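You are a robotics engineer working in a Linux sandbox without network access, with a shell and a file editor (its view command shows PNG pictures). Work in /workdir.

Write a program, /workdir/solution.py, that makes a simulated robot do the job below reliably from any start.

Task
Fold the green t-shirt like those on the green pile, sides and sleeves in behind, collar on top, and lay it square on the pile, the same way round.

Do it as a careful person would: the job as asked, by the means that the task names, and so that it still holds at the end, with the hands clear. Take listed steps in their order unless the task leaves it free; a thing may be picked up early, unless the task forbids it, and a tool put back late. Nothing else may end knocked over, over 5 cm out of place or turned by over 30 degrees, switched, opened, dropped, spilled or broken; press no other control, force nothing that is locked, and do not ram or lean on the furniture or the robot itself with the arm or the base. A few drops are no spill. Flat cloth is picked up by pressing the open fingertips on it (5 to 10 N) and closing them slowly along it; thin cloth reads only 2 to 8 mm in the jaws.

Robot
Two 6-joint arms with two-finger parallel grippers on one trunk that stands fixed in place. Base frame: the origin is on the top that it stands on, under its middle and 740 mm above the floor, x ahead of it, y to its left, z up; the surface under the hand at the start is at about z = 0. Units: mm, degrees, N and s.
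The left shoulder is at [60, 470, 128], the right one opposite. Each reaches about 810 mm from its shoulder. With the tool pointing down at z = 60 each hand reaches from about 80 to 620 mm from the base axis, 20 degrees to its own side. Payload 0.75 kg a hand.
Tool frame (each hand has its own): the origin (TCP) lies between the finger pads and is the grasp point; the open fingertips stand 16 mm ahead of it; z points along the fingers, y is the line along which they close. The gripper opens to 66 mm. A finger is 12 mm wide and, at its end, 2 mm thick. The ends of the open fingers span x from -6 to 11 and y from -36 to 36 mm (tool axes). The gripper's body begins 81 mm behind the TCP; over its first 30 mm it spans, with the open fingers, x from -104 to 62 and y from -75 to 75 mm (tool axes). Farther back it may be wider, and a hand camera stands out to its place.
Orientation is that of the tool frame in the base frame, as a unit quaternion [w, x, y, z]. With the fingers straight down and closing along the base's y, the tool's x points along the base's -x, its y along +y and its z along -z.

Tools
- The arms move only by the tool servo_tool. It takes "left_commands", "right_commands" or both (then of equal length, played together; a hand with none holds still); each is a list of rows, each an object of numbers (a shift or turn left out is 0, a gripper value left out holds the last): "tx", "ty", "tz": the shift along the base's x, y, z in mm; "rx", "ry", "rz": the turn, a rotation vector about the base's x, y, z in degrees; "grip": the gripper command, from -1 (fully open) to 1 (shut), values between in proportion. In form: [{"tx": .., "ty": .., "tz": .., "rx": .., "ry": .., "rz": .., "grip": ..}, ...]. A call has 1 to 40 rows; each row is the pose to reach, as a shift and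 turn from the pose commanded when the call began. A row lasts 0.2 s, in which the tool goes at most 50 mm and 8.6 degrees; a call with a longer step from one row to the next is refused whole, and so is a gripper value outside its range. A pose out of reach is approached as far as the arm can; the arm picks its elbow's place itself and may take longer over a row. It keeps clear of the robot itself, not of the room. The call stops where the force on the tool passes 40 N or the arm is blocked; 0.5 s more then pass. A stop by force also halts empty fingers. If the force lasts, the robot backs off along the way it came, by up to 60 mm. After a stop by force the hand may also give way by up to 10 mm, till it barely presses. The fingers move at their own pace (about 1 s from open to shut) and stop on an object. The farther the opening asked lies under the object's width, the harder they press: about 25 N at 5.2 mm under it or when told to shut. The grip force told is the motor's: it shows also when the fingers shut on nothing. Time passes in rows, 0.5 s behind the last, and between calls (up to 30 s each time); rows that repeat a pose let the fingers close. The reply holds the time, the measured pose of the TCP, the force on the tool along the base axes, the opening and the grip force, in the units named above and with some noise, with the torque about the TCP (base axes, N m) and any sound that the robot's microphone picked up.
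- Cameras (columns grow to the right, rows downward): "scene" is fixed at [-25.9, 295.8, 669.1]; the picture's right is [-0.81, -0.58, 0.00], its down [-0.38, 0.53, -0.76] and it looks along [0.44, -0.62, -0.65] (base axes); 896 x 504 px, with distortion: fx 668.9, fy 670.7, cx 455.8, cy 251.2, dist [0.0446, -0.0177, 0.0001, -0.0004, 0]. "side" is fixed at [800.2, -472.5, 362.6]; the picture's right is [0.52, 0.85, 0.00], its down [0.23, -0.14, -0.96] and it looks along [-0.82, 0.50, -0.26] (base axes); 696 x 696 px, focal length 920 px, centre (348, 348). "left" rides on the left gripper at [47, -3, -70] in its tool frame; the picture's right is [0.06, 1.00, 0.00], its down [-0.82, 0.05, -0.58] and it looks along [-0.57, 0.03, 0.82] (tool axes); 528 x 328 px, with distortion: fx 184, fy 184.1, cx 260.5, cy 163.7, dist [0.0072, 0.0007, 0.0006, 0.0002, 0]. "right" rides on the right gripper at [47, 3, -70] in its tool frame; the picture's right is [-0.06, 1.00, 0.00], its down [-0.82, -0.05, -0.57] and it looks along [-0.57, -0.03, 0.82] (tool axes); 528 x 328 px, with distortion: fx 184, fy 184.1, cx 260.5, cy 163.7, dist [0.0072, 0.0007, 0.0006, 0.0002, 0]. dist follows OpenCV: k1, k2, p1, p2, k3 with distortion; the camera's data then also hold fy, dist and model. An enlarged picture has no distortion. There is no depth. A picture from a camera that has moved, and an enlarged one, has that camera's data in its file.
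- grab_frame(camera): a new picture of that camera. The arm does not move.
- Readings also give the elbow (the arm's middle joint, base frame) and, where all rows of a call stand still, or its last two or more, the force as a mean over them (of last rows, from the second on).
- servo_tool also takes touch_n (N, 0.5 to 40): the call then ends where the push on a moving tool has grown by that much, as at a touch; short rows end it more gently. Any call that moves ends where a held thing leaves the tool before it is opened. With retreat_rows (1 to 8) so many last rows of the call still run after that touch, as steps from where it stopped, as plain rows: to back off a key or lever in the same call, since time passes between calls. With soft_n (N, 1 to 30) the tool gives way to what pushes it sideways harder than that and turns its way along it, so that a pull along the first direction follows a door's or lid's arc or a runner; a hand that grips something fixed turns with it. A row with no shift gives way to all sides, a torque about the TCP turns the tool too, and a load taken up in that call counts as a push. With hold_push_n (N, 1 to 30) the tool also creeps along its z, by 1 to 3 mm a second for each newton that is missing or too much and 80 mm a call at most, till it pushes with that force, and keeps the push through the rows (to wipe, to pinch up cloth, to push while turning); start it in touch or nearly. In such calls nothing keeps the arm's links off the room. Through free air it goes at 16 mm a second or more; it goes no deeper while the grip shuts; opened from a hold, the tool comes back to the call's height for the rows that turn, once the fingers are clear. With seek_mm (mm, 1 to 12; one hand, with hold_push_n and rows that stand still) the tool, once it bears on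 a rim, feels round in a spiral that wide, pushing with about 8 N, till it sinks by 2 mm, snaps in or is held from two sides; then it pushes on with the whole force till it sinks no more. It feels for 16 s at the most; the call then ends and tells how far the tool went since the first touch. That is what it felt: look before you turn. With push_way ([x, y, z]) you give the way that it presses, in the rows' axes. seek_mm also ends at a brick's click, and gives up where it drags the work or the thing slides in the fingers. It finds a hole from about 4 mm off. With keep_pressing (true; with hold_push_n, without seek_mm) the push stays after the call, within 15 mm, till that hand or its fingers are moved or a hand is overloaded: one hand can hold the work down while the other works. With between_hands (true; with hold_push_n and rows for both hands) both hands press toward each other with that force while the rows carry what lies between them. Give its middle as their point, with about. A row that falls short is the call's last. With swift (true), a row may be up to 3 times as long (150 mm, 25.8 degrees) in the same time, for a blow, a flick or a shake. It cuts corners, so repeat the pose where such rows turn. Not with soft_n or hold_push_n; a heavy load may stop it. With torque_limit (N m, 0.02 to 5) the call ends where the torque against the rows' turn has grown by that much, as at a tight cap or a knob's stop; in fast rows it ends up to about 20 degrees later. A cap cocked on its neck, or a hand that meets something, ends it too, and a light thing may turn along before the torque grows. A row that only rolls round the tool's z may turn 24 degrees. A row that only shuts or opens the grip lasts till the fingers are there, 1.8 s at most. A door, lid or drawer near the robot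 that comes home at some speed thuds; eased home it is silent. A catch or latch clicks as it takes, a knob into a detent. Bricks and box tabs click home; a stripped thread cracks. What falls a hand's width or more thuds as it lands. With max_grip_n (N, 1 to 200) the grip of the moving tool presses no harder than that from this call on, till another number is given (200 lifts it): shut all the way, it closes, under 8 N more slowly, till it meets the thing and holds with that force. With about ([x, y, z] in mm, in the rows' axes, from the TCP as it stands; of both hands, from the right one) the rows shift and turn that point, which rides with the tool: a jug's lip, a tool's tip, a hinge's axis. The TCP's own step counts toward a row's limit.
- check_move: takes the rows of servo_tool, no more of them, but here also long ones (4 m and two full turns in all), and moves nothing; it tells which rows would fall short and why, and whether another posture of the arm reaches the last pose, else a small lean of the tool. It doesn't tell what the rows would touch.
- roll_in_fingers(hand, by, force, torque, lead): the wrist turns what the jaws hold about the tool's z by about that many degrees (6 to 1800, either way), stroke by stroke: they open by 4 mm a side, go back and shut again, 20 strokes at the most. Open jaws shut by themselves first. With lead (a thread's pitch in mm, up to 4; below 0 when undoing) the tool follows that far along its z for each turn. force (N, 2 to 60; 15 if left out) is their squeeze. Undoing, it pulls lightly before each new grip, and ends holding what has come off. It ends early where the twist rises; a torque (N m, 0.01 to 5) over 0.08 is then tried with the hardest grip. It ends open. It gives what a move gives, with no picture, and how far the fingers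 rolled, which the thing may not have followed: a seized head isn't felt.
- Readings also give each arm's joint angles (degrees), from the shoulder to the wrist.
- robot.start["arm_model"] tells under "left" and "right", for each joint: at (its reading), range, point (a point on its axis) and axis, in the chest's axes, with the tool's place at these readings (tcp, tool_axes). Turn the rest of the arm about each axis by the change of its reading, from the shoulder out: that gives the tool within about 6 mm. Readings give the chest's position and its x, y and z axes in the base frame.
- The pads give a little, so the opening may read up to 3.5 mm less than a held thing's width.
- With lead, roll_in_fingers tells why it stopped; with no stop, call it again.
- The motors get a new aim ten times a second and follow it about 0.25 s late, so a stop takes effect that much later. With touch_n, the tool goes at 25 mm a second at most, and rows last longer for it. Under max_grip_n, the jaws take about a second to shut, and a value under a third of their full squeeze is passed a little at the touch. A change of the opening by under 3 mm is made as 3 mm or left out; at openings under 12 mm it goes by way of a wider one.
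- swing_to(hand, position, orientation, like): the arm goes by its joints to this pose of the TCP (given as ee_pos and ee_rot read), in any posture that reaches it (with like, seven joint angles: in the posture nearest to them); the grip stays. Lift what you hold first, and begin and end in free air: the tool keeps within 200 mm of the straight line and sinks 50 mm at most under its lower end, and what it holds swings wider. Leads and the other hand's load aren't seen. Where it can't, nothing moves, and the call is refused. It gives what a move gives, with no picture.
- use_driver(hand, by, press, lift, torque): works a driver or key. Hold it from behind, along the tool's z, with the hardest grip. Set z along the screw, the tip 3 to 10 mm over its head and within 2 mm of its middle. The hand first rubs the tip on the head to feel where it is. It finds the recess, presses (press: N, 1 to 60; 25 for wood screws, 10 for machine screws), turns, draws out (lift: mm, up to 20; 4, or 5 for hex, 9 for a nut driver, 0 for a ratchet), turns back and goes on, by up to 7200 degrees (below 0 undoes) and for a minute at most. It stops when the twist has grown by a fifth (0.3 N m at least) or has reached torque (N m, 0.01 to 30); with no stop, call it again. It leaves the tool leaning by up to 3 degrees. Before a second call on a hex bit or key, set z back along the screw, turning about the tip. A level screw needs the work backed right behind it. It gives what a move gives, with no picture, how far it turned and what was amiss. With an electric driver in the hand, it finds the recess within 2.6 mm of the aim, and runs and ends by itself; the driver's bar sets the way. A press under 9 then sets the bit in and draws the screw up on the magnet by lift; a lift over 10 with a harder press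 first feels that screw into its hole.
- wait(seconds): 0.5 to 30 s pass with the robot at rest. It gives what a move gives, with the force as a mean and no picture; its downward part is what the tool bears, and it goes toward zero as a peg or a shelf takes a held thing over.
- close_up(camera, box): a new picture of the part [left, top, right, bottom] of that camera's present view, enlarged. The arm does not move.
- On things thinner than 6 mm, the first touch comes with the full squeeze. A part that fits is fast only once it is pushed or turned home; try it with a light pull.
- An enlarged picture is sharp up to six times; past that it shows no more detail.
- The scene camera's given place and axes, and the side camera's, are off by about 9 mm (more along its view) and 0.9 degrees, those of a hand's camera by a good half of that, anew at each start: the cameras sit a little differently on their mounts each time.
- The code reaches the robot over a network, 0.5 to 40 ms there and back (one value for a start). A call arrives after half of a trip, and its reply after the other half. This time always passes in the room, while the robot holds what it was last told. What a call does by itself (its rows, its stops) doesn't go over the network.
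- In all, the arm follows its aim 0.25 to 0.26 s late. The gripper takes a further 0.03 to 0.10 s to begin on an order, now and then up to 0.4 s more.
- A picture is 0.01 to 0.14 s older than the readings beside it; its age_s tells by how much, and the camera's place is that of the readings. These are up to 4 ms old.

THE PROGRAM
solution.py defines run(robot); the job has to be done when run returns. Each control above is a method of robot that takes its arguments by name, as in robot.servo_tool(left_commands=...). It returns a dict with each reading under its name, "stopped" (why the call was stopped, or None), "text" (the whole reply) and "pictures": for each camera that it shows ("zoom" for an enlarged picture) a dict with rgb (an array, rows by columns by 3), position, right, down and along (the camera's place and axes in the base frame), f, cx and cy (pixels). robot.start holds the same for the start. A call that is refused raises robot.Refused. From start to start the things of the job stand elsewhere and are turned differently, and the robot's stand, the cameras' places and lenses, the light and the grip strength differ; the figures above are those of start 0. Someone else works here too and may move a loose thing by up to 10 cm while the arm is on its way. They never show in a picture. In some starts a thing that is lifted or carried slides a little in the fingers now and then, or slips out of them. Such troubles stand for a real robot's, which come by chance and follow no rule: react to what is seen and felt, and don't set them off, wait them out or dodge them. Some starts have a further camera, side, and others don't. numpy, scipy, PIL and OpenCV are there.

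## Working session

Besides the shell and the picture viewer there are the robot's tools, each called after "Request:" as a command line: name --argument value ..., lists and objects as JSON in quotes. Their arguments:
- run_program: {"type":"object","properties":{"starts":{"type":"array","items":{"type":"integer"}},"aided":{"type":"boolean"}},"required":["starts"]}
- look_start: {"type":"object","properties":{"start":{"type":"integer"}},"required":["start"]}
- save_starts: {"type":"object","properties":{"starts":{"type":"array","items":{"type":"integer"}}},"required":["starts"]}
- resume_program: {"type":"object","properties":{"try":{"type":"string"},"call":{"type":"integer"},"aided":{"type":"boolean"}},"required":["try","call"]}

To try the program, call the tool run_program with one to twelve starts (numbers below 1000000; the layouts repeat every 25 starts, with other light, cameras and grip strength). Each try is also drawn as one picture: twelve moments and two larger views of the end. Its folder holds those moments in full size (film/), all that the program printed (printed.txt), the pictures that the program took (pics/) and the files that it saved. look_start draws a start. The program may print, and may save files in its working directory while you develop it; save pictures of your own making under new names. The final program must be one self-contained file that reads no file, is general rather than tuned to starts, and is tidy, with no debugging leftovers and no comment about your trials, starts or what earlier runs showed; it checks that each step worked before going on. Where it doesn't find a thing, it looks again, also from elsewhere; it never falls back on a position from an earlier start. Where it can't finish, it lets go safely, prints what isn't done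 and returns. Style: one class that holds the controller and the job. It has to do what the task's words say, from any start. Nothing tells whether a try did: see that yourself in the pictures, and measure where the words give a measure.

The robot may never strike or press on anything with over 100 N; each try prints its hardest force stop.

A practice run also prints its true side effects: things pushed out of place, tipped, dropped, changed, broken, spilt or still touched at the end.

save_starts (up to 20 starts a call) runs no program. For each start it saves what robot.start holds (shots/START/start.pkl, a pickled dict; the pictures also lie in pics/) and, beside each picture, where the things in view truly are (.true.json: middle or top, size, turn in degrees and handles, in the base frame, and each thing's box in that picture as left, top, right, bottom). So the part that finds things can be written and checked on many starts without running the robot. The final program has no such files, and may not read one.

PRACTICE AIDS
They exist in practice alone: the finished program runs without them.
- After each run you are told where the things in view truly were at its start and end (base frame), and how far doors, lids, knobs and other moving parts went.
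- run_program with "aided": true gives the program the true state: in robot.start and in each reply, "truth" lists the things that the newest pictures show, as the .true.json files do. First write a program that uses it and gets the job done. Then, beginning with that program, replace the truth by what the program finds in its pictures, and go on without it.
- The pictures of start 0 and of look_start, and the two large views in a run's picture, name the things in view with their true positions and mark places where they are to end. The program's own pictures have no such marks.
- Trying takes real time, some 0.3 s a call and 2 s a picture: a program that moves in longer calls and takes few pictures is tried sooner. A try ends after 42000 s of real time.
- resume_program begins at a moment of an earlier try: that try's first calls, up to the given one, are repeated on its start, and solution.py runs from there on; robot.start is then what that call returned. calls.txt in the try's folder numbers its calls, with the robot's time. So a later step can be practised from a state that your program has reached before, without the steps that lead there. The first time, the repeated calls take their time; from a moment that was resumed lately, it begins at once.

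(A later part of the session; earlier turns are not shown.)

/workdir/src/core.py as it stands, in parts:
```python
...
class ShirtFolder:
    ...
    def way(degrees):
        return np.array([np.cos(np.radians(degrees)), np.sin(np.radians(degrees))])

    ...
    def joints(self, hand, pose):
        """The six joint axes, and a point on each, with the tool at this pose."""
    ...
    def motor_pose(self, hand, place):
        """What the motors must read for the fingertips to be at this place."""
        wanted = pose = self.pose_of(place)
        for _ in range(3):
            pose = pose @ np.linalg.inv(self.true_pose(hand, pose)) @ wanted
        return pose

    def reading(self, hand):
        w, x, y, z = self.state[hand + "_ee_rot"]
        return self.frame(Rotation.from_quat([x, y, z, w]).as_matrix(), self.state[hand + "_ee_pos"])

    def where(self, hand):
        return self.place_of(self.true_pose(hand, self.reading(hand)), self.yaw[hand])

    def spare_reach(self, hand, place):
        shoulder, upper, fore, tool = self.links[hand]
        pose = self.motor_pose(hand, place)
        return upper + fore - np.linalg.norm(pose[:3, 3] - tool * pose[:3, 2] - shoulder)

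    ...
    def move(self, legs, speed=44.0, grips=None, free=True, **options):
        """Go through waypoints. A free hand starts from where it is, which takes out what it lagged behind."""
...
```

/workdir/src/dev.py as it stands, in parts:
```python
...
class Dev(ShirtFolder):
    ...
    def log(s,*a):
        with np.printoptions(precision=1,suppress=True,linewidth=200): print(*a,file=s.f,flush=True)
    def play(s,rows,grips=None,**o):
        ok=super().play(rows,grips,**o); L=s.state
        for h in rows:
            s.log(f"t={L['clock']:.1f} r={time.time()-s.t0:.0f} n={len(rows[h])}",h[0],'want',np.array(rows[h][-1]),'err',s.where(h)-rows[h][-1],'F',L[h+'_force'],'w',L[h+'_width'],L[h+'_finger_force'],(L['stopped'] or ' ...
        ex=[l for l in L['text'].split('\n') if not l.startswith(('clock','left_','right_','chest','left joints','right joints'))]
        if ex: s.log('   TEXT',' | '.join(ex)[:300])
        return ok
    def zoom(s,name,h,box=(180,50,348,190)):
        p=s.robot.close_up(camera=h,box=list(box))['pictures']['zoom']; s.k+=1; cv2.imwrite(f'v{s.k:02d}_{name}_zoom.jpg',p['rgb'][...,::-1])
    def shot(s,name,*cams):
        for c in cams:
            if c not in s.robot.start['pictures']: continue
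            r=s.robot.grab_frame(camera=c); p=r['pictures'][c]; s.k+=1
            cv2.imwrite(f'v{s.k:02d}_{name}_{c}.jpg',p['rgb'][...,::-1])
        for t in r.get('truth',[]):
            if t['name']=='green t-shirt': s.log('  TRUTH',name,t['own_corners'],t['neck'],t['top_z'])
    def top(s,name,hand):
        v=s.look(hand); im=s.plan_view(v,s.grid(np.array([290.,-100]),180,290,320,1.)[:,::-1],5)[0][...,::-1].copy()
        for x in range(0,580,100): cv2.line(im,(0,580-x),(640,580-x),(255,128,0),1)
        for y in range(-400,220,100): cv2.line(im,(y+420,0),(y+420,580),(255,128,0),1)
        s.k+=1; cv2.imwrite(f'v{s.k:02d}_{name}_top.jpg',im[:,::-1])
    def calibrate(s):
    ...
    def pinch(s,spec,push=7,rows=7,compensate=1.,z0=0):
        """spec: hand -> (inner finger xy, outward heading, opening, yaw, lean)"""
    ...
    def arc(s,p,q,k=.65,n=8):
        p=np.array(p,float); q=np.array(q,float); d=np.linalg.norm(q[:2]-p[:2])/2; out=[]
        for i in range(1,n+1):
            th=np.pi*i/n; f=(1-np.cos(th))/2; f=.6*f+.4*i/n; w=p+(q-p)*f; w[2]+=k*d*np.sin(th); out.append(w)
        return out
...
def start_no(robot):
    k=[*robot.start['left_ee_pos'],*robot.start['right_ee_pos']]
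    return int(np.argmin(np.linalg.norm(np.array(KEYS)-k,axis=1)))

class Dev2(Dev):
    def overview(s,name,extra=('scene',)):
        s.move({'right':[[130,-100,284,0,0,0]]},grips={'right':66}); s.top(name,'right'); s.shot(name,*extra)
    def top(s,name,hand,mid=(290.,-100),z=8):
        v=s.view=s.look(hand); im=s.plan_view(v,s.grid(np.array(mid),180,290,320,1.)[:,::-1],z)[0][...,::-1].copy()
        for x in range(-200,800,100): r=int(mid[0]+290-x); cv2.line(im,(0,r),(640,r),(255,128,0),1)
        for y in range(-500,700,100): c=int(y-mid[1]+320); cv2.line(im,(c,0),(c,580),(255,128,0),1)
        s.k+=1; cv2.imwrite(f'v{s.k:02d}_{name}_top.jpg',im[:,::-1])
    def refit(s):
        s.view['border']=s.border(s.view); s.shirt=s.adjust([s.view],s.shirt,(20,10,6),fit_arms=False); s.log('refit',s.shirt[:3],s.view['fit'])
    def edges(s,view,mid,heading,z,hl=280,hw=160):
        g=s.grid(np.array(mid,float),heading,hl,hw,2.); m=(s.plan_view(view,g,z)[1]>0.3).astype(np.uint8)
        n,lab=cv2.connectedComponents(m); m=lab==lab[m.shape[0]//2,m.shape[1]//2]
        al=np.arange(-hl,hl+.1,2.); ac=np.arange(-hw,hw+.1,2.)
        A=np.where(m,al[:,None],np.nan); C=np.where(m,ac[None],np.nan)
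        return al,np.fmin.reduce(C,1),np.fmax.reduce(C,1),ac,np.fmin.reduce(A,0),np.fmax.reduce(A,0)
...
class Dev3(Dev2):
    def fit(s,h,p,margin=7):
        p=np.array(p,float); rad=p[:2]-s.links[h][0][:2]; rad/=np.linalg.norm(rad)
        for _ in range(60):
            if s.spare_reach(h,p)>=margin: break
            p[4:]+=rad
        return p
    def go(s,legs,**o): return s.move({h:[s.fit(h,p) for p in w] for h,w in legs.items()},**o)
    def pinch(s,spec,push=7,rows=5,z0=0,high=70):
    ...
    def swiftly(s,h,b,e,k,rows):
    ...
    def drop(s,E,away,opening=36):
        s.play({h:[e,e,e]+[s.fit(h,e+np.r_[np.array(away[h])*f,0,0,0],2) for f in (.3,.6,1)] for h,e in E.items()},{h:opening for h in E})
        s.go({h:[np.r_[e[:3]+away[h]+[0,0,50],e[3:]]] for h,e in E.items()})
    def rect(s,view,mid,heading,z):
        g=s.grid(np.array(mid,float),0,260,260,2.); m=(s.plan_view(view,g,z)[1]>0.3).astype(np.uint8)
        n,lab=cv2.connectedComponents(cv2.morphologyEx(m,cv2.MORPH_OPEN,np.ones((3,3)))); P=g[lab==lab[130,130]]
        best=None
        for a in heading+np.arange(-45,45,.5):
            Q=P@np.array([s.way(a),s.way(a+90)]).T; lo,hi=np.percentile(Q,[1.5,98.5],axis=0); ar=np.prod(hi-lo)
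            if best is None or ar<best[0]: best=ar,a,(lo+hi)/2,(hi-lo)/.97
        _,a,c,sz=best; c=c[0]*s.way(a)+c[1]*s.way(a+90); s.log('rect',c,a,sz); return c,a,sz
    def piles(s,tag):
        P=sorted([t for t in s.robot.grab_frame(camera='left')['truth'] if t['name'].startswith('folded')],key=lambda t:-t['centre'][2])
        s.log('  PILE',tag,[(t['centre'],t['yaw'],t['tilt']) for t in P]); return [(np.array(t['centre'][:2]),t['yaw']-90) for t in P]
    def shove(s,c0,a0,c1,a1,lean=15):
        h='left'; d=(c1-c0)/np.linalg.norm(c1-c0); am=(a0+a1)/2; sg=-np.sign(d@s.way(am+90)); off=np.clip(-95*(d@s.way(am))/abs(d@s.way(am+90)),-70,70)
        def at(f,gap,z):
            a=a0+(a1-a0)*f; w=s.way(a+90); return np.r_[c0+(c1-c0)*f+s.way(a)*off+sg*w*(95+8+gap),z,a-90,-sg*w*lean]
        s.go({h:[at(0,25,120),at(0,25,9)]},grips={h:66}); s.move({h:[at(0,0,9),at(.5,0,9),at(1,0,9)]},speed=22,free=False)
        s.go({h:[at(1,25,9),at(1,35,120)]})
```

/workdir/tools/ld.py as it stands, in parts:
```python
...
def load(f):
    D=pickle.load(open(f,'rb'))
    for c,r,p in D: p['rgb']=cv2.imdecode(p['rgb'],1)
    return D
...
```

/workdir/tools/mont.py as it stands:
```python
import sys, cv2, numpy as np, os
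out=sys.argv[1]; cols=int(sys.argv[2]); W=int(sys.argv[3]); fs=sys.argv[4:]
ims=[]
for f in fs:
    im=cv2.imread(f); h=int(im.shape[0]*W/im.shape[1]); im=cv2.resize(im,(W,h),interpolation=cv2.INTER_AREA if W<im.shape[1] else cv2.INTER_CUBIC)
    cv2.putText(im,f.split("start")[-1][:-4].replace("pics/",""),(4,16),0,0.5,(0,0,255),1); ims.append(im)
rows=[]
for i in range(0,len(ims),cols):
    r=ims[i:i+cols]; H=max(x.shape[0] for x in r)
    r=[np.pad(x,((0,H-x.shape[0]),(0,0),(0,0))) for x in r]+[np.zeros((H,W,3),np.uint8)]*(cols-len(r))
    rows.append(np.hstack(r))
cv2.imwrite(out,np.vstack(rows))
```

View /workdir/view/m.png

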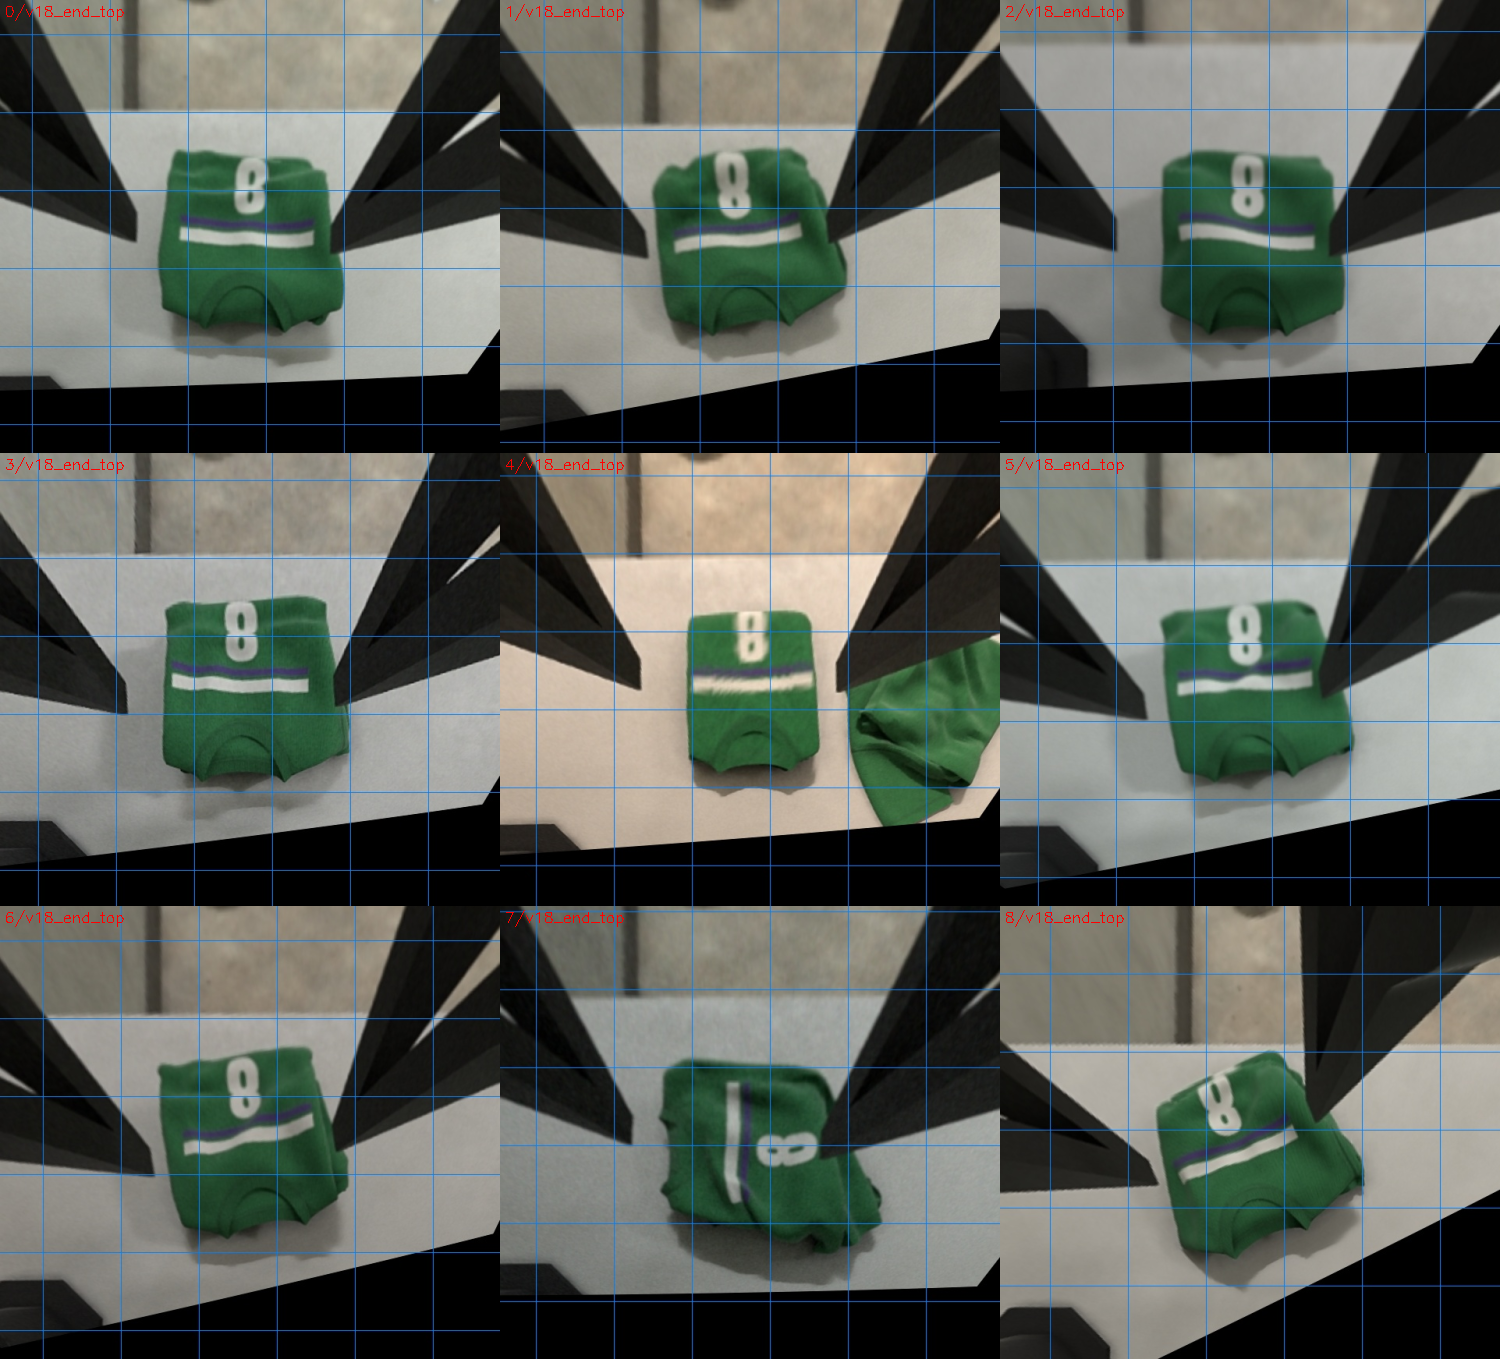

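```bash
cd /workdir; cat >> src/dev.py <<'E'

SG={'left':1,'right':-1}
class Dev4(Dev3):
    def wrist(s,h,p):
        P=s.motor_pose(h,p); ax,pt=s.joints(h,P); ang=lambda a,b,n:np.degrees(np.arctan2(np.cross(a,b)@n,a@b))
        return np.array([ang(ax[1],ax[4],ax[3]),ang(ax[3],ax[5],ax[4]),ang(ax[4],P[:3,1],ax[5]),np.linalg.norm(pt[3]-pt[0])])
    def strip(s,x=210,v=218,o=36,k=.5,rows=2,lL=-40,lR=-20,dx=-20,F=97,pics=True):
        for h,sg,lean in (('left',1,lL),('right',-1,lR)):
            hd=s.shirt[2]; b=s.pinch({h:(s.at(x,v*sg),hd+90*sg,o,hd,[0,0])})[h]
            e=np.r_[s.at(x+dx,sg*(2*F-v)),14,hd,0,lean]
            s.swiftly(h,b,e,k,rows); s.drop({h:e},{h:np.array([0,-sg*12,30])})
            if h=='left': s.go({'left':[[250,100,150,0,0,0],s.PARK['left']]},grips={'left':66})
            s.overview(h[0].upper(),('side',) if h=='right' else ('right',))
            if h=='left': s.refit()
    def half(s,reach=26,k=.55,inset=24,zend=18):
        al,lo,hi,ac,near,far=s.edges(s.view,s.at(285,0),s.shirt[2],8); s.log('lo',lo[30::20],'\nhi',hi[30::20])
        hem=285+np.nanmedian(far[70:90])+5; neck=285+np.nanmin(near); hd=s.shirt[2]
        c0=np.nanmedian((lo+hi)[50:90])/2; c1=np.nanmedian((lo+hi)[220:245])/2; wd=np.nanmedian((hi-lo)[220:245])/2
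        V=wd-inset; LN={'left':33,'right':26}
        s.go({'right':[[300,-250,150,90,0,20]]})
        b=s.pinch({h:(s.at(hem-18,c1+g*V),hd,38,hd-90*g,[0,-g*LN[h]]) for h,g in SG.items()})
        E={h:np.r_[s.at(neck+reach+20,c0+g*V),zend,hd-90*g,-12,-g*25] for h,g in SG.items()}
        s.go({h:s.arc(b[h],E[h],k) for h in SG},free=False); s.drop(E,{h:np.array([-22,0,16]) for h in SG})
        s.go({'left':[[220,120,150,-60,0,0],s.PARK['left']],'right':[[200,-200,150,60,0,0]]}); s.overview('H',('side',))
        return s.rect(s.view,s.at(180,c0),hd,15)
    def spin(s,pc,a,sz,Q1,total=182):
        h='right'; r=sz[0]/2-50; R=165; Q=pc+(R-r)*s.way(a); Q1=np.array(Q1,float)
        def pose(f,z): t=a+(total-a)*f; return np.r_[Q+(Q1-Q)*f-R*s.way(t),z,t,0,0]
        s.go({h:[pose(0,80),pose(0,35)]},grips={h:66}); s.move({h:[pose(0,12)]},speed=15); s.play({h:[pose(0,12)]*3},hold_push_n=4,push_way=[0,0,-1])
        z=s.where(h)[2]-1; s.aim[h][2,3]=s.reading(h)[2,3]-1
        s.move({h:[pose(f,z) for f in np.linspace(0,1,13)[1:]]},free=False); s.go({h:[pose(1,100)]})
        s.overview('S',('side',)); return s.rect(s.view,Q1+[100,0],180,12)
    def scoop(s,spec,tilt,o=60,rows=7,push=5,press=7,high=90,extra=None):
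        """spec: hand -> (inner finger xy, outward heading, yaw). The outer finger stays on the table."""
        def at(h,w,up=0):
            p,out,yaw=spec[h]; u=s.way(out); th=np.radians(tilt)
            return np.r_[p+u*w/2*np.cos(th),up+4+max(w/2*np.sin(th),press-4-w/2*np.sin(th)),yaw,-u*tilt+(extra[h] if extra else 0)]
        for h in spec: s.log('spare',h,s.spare_reach(h,at(h,o)))
        s.go({h:[at(h,o,high),at(h,o,22)] for h in spec},grips={h:o for h in spec}); s.move({h:[at(h,o)] for h in spec},speed=15)
        W=[o]*3+list(np.linspace(o,0,rows+1)[1:])+[0,0]
        s.play({h:[at(h,max(w,6)) for w in W] for h in spec},{h:W for h in spec},hold_push_n=push,push_way=[0,0,-1])
        for h in spec: s.aim[h][2,3]=s.reading(h)[2,3]-5
        return {h:at(h,6) for h in spec}
    def via(s,ps,**o): return s.go({h:[p[h] for p in ps] for h in SG},free=False,**o)
E
cat > exp/e11.py <<'E'
def flip_path(s,m,t,V,tilt,qc,qa,G,end,top=42,hi=72):
    def both(mid,z,t,ph,V=V):
        th=tilt+(hi-tilt)*np.sin(np.radians(ph))**2
        return {h:np.r_[mid+g*V*s.way(t+90),z,t-g*ph,-g*th*s.way(t+90)] for h,g in SG.items()}
    u=s.way(qa); on=lambda d:qc+u*(114.5-d); w=s.way(t)
    up=[both(m-w*5,45,t,20,V+2),both(m-w*25,110,t,55,V+5),both(m-w*60,190,t,80,V+7),both(m-w*70+[0,60],top+G+25,t,90,V+7),both(on(-10),top+G+25,qa,90,V+7)]
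    down=[both(on(-5),top+G-15,qa,90,V+7),both(on(40),top+G-30,qa,100,V+7),both(on(100),top+G-85,qa,115,V+7),both(on(end-35),top+55,qa,145,V+5),both(on(end),top+16,qa,172,V+2)]
    return up,down
def run(robot):
    s=Dev4(robot); var=start_no(robot); s.calibrate()
    s.move({'left':[[200,300,240,0,0,0]]}); home=s.piles('start')
    s.strip(k=[.5,.4,.5][var%3],dx=[-20,-20,-30][var%3])
    pc,a,sz=s.half(reach=[22,14][var%2]); pc,a,sz=s.spin(pc,a,sz,[205,-175]); s.move({'right':[s.PARK['right']]}); t=a-180
    al,lo,hi,ac,near,far=s.edges(s.view,pc,t,4,hl=160); tip=np.nanmax(np.convolve(np.nan_to_num(far[45:115]),np.ones(3)/3,'valid'))
    al,lo,hi,ac,near,far=s.edges(s.view,pc,t,14,hl=160); L=tip-np.nanmedian(near[60:100]); D=48
    k=int((tip-D+160)/2); el,er=np.nanmedian(hi[k-8:k+2]),np.nanmedian(lo[k-8:k+2]); s.log('tip',tip,L,el,er)
    c0,a0=home[-1]; s.shove(c0,a0,np.array([np.clip(290,c0[0]-60,c0[0]+60),150]),a0/3); s.go({'left':[[170,130,240,0,0,0]]}); (qc,qa),_=s.piles('zone')
    tilt=[22,32,42][var//4]; d=[24,24,34,34][var%4]; w=s.way(t+90); V=(el-er)/2-d+3; c=(el+er)/2
    b=s.scoop({h:(pc+s.way(t)*(tip-D)+(c+g*(V-3))*w,t+90*g,t) for h,g in SG.items()},tilt,o=62); s.zoom('open','left'); s.zoom('open','right')
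    m=(b['left'][:2]+b['right'][:2])/2; G=L-D; end=(229+L)/2-D
    up,down=flip_path(s,m,t,V,tilt,qc,qa,G,end)
    s.via(up,speed=35); s.shot('hang','side','scene'); s.via(down,speed=30); s.shot('laid','side','scene')
    E={h:s.fit(h,p) for h,p in down[-1].items()}; w=s.way(qa+90)
    s.play({h:[E[h]+np.r_[g*w*f,z,0,0,0] for f,z in ((0,0),(3,3),(8,6),(20,8),(40,12),(55,30),(60,70))] for h,g in SG.items()},{h:[12,24,36,36,36,36,36] for h in SG})
    s.go({'right':[[300,-150,200,90,0,10],s.PARK['right']],'left':[[300,300,220,-90,0,0],np.r_[qc-s.way(qa)*110,240,qa,0,0]]},grips={h:66 for h in SG}); s.top('end','left',mid=qc.round(),z=58); s.shot('end','left','scene','side'); s.piles('end')
E
cat src/core.py src/dev.py exp/e11.py > solution.py; cat > tools/t1.py <<'E'
import pickle,numpy as np,sys,os
sys.path.insert(0,'/workdir'); os.chdir('/tmp'); from solution import *
class R: start=pickle.load(open('/workdir/shots/0/start.pkl','rb'))
s=Dev4(R); np.set_printoptions(precision=0,suppress=True,linewidth=200)
for qc,qa in (([360,150],8),([250,150],-5)):
    up,down=flip_path(s,np.array([370,-175.]),2,75,32,np.array(qc,float),qa,180,180)
    for p in up+down: print(*[f"{s.fit(h,p[h])} {s.wrist(h,s.fit(h,p[h]))}" for h in SG],sep='  |  ')
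E
python tools/t1.py
```

```text
[362. -98.  45. -18.   1. -37.] [-28.  43. -22. 538.]  |  [ 368. -252.   45.   22.   -1.   37.] [ 49.  50. -39. 337.]
[342. -96. 110. -53.   2. -59.] [-73.  30.  55. 480.]  |  [ 348. -256.  110.   57.   -2.   59.] [ 68.  67. -92. 310.]
[307. -95. 190. -78.   2. -71.] [-95.  30.  97. 454.]  |  [ 313. -259.  190.   82.   -2.   71.] [  74.   79. -114.  292.]
[297. -35. 247. -88.   3. -72.] [-88.  33. 100. 421.]  |  [ 303. -199.  247.   92.   -3.   72.] [  78.   72. -110.  318.]
[472. 249. 247. -82.  10. -71.] [-76.  74. 106. 426.]  |  [495.  86. 247.  98.  -7.  75.] [ 69.  61. -76. 598.]
[467. 248. 207. -82.  10. -71.] [-78.  72. 114. 406.]  |  [490.  85. 207.  98. -10.  71.] [ 68.  63. -76. 596.]
[422. 242. 192. -92.  10. -70.] [-80.  70. 128. 361.]  |  [445.  79. 192. 108. -10.  70.] [ 73.  57. -99. 557.]
[ 363.  233.  137. -107.    9.  -64.] [-81.  61. 151. 297.]  |  [386.  71. 137. 123.  -9.  64.] [  76.   49. -123.  505.]
[ 319.  225.   97. -137.    6.  -45.] [-61.  45. 158. 282.]  |  [341.  67.  97. 153.  -6.  45.] [  46.   45. -127.  504.]
[ 284.  217.   58. -164.    5.  -32.] [-45.  35. 165. 273.]  |  [306.  65.  58. 180.  -5.  32.] [  29.   47. -138.  507.]
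[362. -98.  45. -18.   1. -37.] [-28.  43. -22. 538.]  |  [ 368. -252.   45.   22.   -1.   37.] [ 49.  50. -39. 337.]
[342. -96. 110. -53.   2. -59.] [-73.  30.  55. 480.]  |  [ 348. -256.  110.   57.   -2.   59.] [ 68.  67. -92. 310.]
[307. -95. 190. -78.   2. -71.] [-95.  30.  97. 454.]  |  [ 313. -259.  190.   82.   -2.   71.] [  74.   79. -114.  292.]
[297. -35. 247. -88.   3. -72.] [-88.  33. 100. 421.]  |  [ 303. -199.  247.   92.   -3.   72.] [  78.   72. -110.  318.]
[381. 221. 247. -95.  -6. -72.] [-74.  81. 111. 389.]  |  [367.  57. 247.  85.   6.  72.] [ 82.  35. -93. 472.]
[376. 221. 207. -95.  -6. -72.] [-75.  79. 118. 367.]  |  [362.  58. 207.  85.   6.  72.] [  92.   34. -105.  454.]
[ 331.  225.  192. -105.   -6.  -71.] [-76.  77. 132. 322.]  |  [317.  62. 192.  95.   6.  71.] [  99.   30. -122.  429.]
[ 272.  230.  137. -120.   -6.  -65.] [-75.  69. 154. 254.]  |  [257.  67. 137. 110.   6.  65.] [ 110.   22. -146.  400.]
[ 227.  232.   97. -150.   -4.  -45.] [-58.  51. 163. 233.]  |  [213.  73.  97. 140.   4.  45.] [ 32.  20. -96. 432.]
[ 191.  232.   58. -177.   -3.  -33.] [-45.  39. 169. 217.]  |  [178.  79.  58. 167.   3.  33.] [ 10.  31. -98. 460.]
```

Request:
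run_program --starts '[0,1,2,3,4,5,6,7,8,9,10,11]' --aided true

```text
start 0: the program ran to its end; ended at 158 s after 91 calls; force stops 0; side effects: sports pile was pushed out of place; picture: runs/014_start0/film.png
truly, at the start (base frame, mm): green t-shirt middle [279.0, -100.0, 2.0], its own corners (two of the hem, then the upper outer ends) [[510.0, 67.0, 2.0], [511.0, -266.0, 2.0], [164.0, -352.0, 3.0], [164.0, 153.0, 3.0]], the middle of its top edge [76.0, -100.0, 2.0], 100% lying open; folded green t-shirt middle [387.0, 282.0, 31.0], turned 80.0 degrees; folded green t-shirt middle [391.0, 295.0, 10.0], turned 77.0 degrees
truly, at the end (base frame, mm): green t-shirt middle [377.0, 154.0, 54.0], its own corners (two of the hem, then the upper outer ends) [[265.0, 113.0, 56.0], [263.0, 197.0, 52.0], [379.0, 124.0, 47.0], [375.0, 166.0, 50.0]], the middle of its top edge [306.0, 165.0, 47.0], 28% lying open; folded green t-shirt middle [364.0, 156.0, 31.0], turned 90.0 degrees; folded green t-shirt middle [365.0, 164.0, 10.0], turned 87.0 degrees

start 1: the program ran to its end; ended at 158 s after 91 calls; force stops 0; side effects: sports pile was pushed out of place; picture: runs/014_start1/film.png
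truly, at the start (base frame, mm): green t-shirt middle [279.0, -100.0, 2.0], its own corners (two of the hem, then the upper outer ends) [[510.0, 67.0, 2.0], [511.0, -266.0, 2.0], [164.0, -352.0, 3.0], [164.0, 153.0, 3.0]], the middle of its top edge [76.0, -100.0, 2.0], 100% lying open; folded green t-shirt middle [374.0, 284.0, 31.0], turned 107.0 degrees; folded green t-shirt middle [372.0, 287.0, 10.0], turned 104.0 degrees
truly, at the end (base frame, mm): green t-shirt middle [412.0, 143.0, 59.0], its own corners (two of the hem, then the upper outer ends) [[311.0, 91.0, 43.0], [460.0, 32.0, 5.0], [418.0, 262.0, 43.0], [400.0, 165.0, 43.0]], the middle of its top edge [300.0, 167.0, 43.0], 28% lying open; folded green t-shirt middle [381.0, 168.0, 31.0], turned 98.0 degrees; folded green t-shirt middle [379.0, 169.0, 10.0], turned 96.0 degrees

start 2: the program ran to its end; ended at 152 s after 91 calls; force stops 0; side effects: sports pile was pushed out of place; picture: runs/014_start2/film.png
truly, at the start (base frame, mm): green t-shirt middle [279.0, -100.0, 2.0], its own corners (two of the hem, then the upper outer ends) [[510.0, 67.0, 2.0], [510.0, -266.0, 2.0], [164.0, -352.0, 3.0], [164.0, 152.0, 3.0]], the middle of its top edge [76.0, -100.0, 2.0], 100% lying open; folded green t-shirt middle [247.0, 269.0, 31.0], turned 85.0 degrees; folded green t-shirt middle [249.0, 282.0, 10.0], turned 83.0 degrees
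truly, at the end (base frame, mm): green t-shirt middle [259.0, 154.0, 56.0], its own corners (two of the hem, then the upper outer ends) [[159.0, 132.0, 55.0], [154.0, 181.0, 56.0], [228.0, 128.0, 51.0], [237.0, 164.0, 50.0]], the middle of its top edge [176.0, 172.0, 57.0], 27% lying open; folded green t-shirt middle [246.0, 158.0, 31.0], turned 91.0 degrees; folded green t-shirt middle [247.0, 165.0, 10.0], turned 88.0 degrees

start 3: the program ran to its end; ended at 158 s after 91 calls; force stops 0; side effects: sports pile was pushed out of place; picture: runs/014_start3/film.png
truly, at the start (base frame, mm): green t-shirt middle [279.0, -100.0, 2.0], its own corners (two of the hem, then the upper outer ends) [[510.0, 67.0, 2.0], [511.0, -266.0, 2.0], [164.0, -352.0, 3.0], [164.0, 153.0, 3.0]], the middle of its top edge [76.0, -100.0, 2.0], 100% lying open; folded green t-shirt middle [350.0, 247.0, 31.0], turned 94.0 degrees; folded green t-shirt middle [348.0, 253.0, 10.0], turned 92.0 degrees
truly, at the end (base frame, mm): green t-shirt middle [375.0, 144.0, 62.0], its own corners (two of the hem, then the upper outer ends) [[267.0, 111.0, 43.0], [340.0, 160.0, 43.0], [371.0, 145.0, 67.0], [362.0, 188.0, 47.0]], the middle of its top edge [275.0, 156.0, 43.0], 25% lying open; folded green t-shirt middle [345.0, 160.0, 31.0], turned 95.0 degrees; folded green t-shirt middle [343.0, 164.0, 10.0], turned 92.0 degrees

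start 4: the program ran to its end; ended at 158 s after 91 calls; force stops 0; side effects: sports pile was pushed out of place; picture: runs/014_start4/film.png
truly, at the start (base frame, mm): green t-shirt middle [279.0, -100.0, 2.0], its own corners (two of the hem, then the upper outer ends) [[510.0, 67.0, 2.0], [510.0, -266.0, 2.0], [164.0, -352.0, 3.0], [164.0, 152.0, 3.0]], the middle of its top edge [76.0, -100.0, 2.0], 100% lying open; folded green t-shirt middle [359.0, 368.0, 31.0], turned 90.0 degrees; folded green t-shirt middle [360.0, 377.0, 10.0], turned 88.0 degrees
truly, at the end (base frame, mm): green t-shirt middle [361.0, 157.0, 55.0], its own corners (two of the hem, then the upper outer ends) [[267.0, 141.0, 55.0], [256.0, 216.0, 43.0], [335.0, 122.0, 51.0], [355.0, 141.0, 55.0]], the middle of its top edge [279.0, 159.0, 51.0], 26% lying open; folded green t-shirt middle [339.0, 160.0, 31.0], turned 92.0 degrees; folded green t-shirt middle [338.0, 164.0, 10.0], turned 90.0 degrees

start 5: the program ran to its end; ended at 157 s after 91 calls; force stops 0; side effects: sports pile was pushed out of place; picture: runs/014_start5/film.png
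truly, at the start (base frame, mm): green t-shirt middle [279.0, -100.0, 2.0], its own corners (two of the hem, then the upper outer ends) [[510.0, 67.0, 2.0], [510.0, -266.0, 2.0], [164.0, -352.0, 3.0], [164.0, 152.0, 3.0]], the middle of its top edge [76.0, -100.0, 2.0], 100% lying open; folded green t-shirt middle [359.0, 378.0, 31.0], turned 93.0 degrees; folded green t-shirt middle [358.0, 385.0, 10.0], turned 91.0 degrees
truly, at the end (base frame, mm): green t-shirt middle [392.0, 145.0, 58.0], its own corners (two of the hem, then the upper outer ends) [[356.0, 94.0, 43.0], [371.0, 47.0, 4.0], [396.0, 186.0, 43.0], [378.0, 161.0, 43.0]], the middle of its top edge [274.0, 171.0, 43.0], 29% lying open; folded green t-shirt middle [360.0, 167.0, 31.0], turned 99.0 degrees; folded green t-shirt middle [358.0, 165.0, 10.0], turned 97.0 degrees

start 6: the program ran to its end; ended at 156 s after 91 calls; force stops 0; side effects: sports pile was pushed out of place; picture: runs/014_start6/film.png
truly, at the start (base frame, mm): green t-shirt middle [279.0, -100.0, 2.0], its own corners (two of the hem, then the upper outer ends) [[510.0, 67.0, 2.0], [511.0, -266.0, 2.0], [164.0, -352.0, 3.0], [164.0, 153.0, 3.0]], the middle of its top edge [76.0, -100.0, 2.0], 100% lying open; folded green t-shirt middle [317.0, 309.0, 31.0], turned 115.0 degrees; folded green t-shirt middle [315.0, 319.0, 10.0], turned 113.0 degrees
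truly, at the end (base frame, mm): green t-shirt middle [346.0, 163.0, 56.0], its own corners (two of the hem, then the upper outer ends) [[250.0, 123.0, 53.0], [235.0, 179.0, 50.0], [347.0, 133.0, 47.0], [336.0, 197.0, 52.0]], the middle of its top edge [275.0, 155.0, 78.0], 26% lying open; folded green t-shirt middle [334.0, 164.0, 31.0], turned 101.0 degrees; folded green t-shirt middle [332.0, 164.0, 10.0], turned 98.0 degrees

start 7: the program ran to its end; ended at 153 s after 91 calls; force stops 0; side effects: sports pile was pushed out of place; picture: runs/014_start7/film.png
truly, at the start (base frame, mm): green t-shirt middle [279.0, -100.0, 2.0], its own corners (two of the hem, then the upper outer ends) [[510.0, 67.0, 2.0], [510.0, -266.0, 2.0], [164.0, -352.0, 3.0], [164.0, 152.0, 3.0]], the middle of its top edge [76.0, -100.0, 2.0], 100% lying open; folded green t-shirt middle [357.0, 386.0, 31.0], turned 81.0 degrees; folded green t-shirt middle [360.0, 399.0, 10.0], turned 79.0 degrees
truly, at the end (base frame, mm): green t-shirt middle [340.0, 158.0, 55.0], its own corners (two of the hem, then the upper outer ends) [[226.0, 127.0, 48.0], [230.0, 187.0, 58.0], [324.0, 125.0, 47.0], [328.0, 168.0, 50.0]], the middle of its top edge [248.0, 168.0, 58.0], 27% lying open; folded green t-shirt middle [317.0, 160.0, 31.0], turned 89.0 degrees; folded green t-shirt middle [318.0, 167.0, 10.0], turned 87.0 degrees

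start 8: the program ran to its end; ended at 150 s after 91 calls; force stops 0; side effects: sports pile was pushed out of place; picture: runs/014_start8/film.png
truly, at the start (base frame, mm): green t-shirt middle [279.0, -100.0, 2.0], its own corners (two of the hem, then the upper outer ends) [[510.0, 67.0, 2.0], [510.0, -266.0, 2.0], [164.0, -352.0, 3.0], [164.0, 152.0, 3.0]], the middle of its top edge [76.0, -100.0, 2.0], 100% lying open; folded green t-shirt middle [349.0, 352.0, 31.0], turned 113.0 degrees; folded green t-shirt middle [346.0, 361.0, 10.0], turned 111.0 degrees
truly, at the end (base frame, mm): green t-shirt middle [473.0, 184.0, 15.0], its own corners (two of the hem, then the upper outer ends) [[382.0, 13.0, 11.0], [321.0, 37.0, 50.0], [420.0, 316.0, 51.0], [577.0, 160.0, -137.0]], the middle of its top edge [559.0, 264.0, 1.0], 48% lying open; folded green t-shirt middle [383.0, 176.0, 31.0], turned 108.0 degrees; folded green t-shirt middle [381.0, 177.0, 10.0], turned 105.0 degrees

start 9: the program ran to its end; ended at 152 s after 91 calls; force stops 0; side effects: sports pile was pushed out of place; picture: runs/014_start9/film.png
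truly, at the start (base frame, mm): green t-shirt middle [279.0, -100.0, 2.0], its own corners (two of the hem, then the upper outer ends) [[510.0, 67.0, 2.0], [510.0, -266.0, 2.0], [164.0, -352.0, 3.0], [164.0, 152.0, 3.0]], the middle of its top edge [76.0, -100.0, 2.0], 100% lying open; folded green t-shirt middle [271.0, 291.0, 31.0], turned 74.0 degrees; folded green t-shirt middle [276.0, 298.0, 10.0], turned 71.0 degrees
truly, at the end (base frame, mm): green t-shirt middle [304.0, 144.0, 62.0], its own corners (two of the hem, then the upper outer ends) [[187.0, 136.0, 43.0], [291.0, 175.0, 55.0], [311.0, 191.0, 48.0], [303.0, 179.0, 55.0]], the middle of its top edge [206.0, 177.0, 43.0], 26% lying open; folded green t-shirt middle [254.0, 167.0, 31.0], turned 88.0 degrees; folded green t-shirt middle [255.0, 176.0, 10.0], turned 85.0 degrees

start 10: the program ran to its end; ended at 154 s after 91 calls; force stops 0; side effects: sports pile was pushed out of place; picture: runs/014_start10/film.png
truly, at the start (base frame, mm): green t-shirt middle [279.0, -100.0, 2.0], its own corners (two of the hem, then the upper outer ends) [[510.0, 67.0, 2.0], [510.0, -266.0, 2.0], [164.0, -352.0, 3.0], [164.0, 152.0, 3.0]], the middle of its top edge [76.0, -100.0, 2.0], 100% lying open; folded green t-shirt middle [384.0, 286.0, 31.0], turned 98.0 degrees; folded green t-shirt middle [382.0, 289.0, 10.0], turned 96.0 degrees
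truly, at the end (base frame, mm): green t-shirt middle [411.0, 176.0, 57.0], its own corners (two of the hem, then the upper outer ends) [[320.0, 134.0, 57.0], [290.0, 213.0, 49.0], [404.0, 142.0, 47.0], [409.0, 159.0, 58.0]], the middle of its top edge [333.0, 177.0, 69.0], 27% lying open; folded green t-shirt middle [387.0, 168.0, 31.0], turned 96.0 degrees; folded green t-shirt middle [385.0, 170.0, 10.0], turned 94.0 degrees

start 11: the program ran to its end; ended at 156 s after 91 calls; force stops 0; side effects: sports pile was pushed out of place; picture: runs/014_start11/film.png
truly, at the start (base frame, mm): green t-shirt middle [279.0, -100.0, 2.0], its own corners (two of the hem, then the upper outer ends) [[510.0, 67.0, 2.0], [510.0, -266.0, 2.0], [164.0, -352.0, 3.0], [164.0, 152.0, 3.0]], the middle of its top edge [76.0, -100.0, 2.0], 100% lying open; folded green t-shirt middle [305.0, 344.0, 31.0], turned 92.0 degrees; folded green t-shirt middle [306.0, 352.0, 10.0], turned 90.0 degrees
truly, at the end (base frame, mm): green t-shirt middle [344.0, 140.0, 58.0], its own corners (two of the hem, then the upper outer ends) [[246.0, 141.0, 43.0], [341.0, 62.0, 2.0], [320.0, 202.0, 43.0], [337.0, 176.0, 48.0]], the middle of its top edge [231.0, 154.0, 47.0], 27% lying open; folded green t-shirt middle [302.0, 162.0, 31.0], turned 93.0 degrees; folded green t-shirt middle [301.0, 166.0, 10.0], turned 91.0 degrees
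```

```bash
cd /workdir; S="0 1 2 3 4 5 6 7 8 9 10 11"; f(){ for i in $S; do ls runs/014_start$i/v*_$1.jpg; done; }; python tools/mont.py view/m.png 4 450 $(f end_top); python tools/mont.py view/m2.png 6 320 $(f open_zoom); python tools/mont.py view/m3.png 4 420 $(f R_top)
```

```text
(no output)
```

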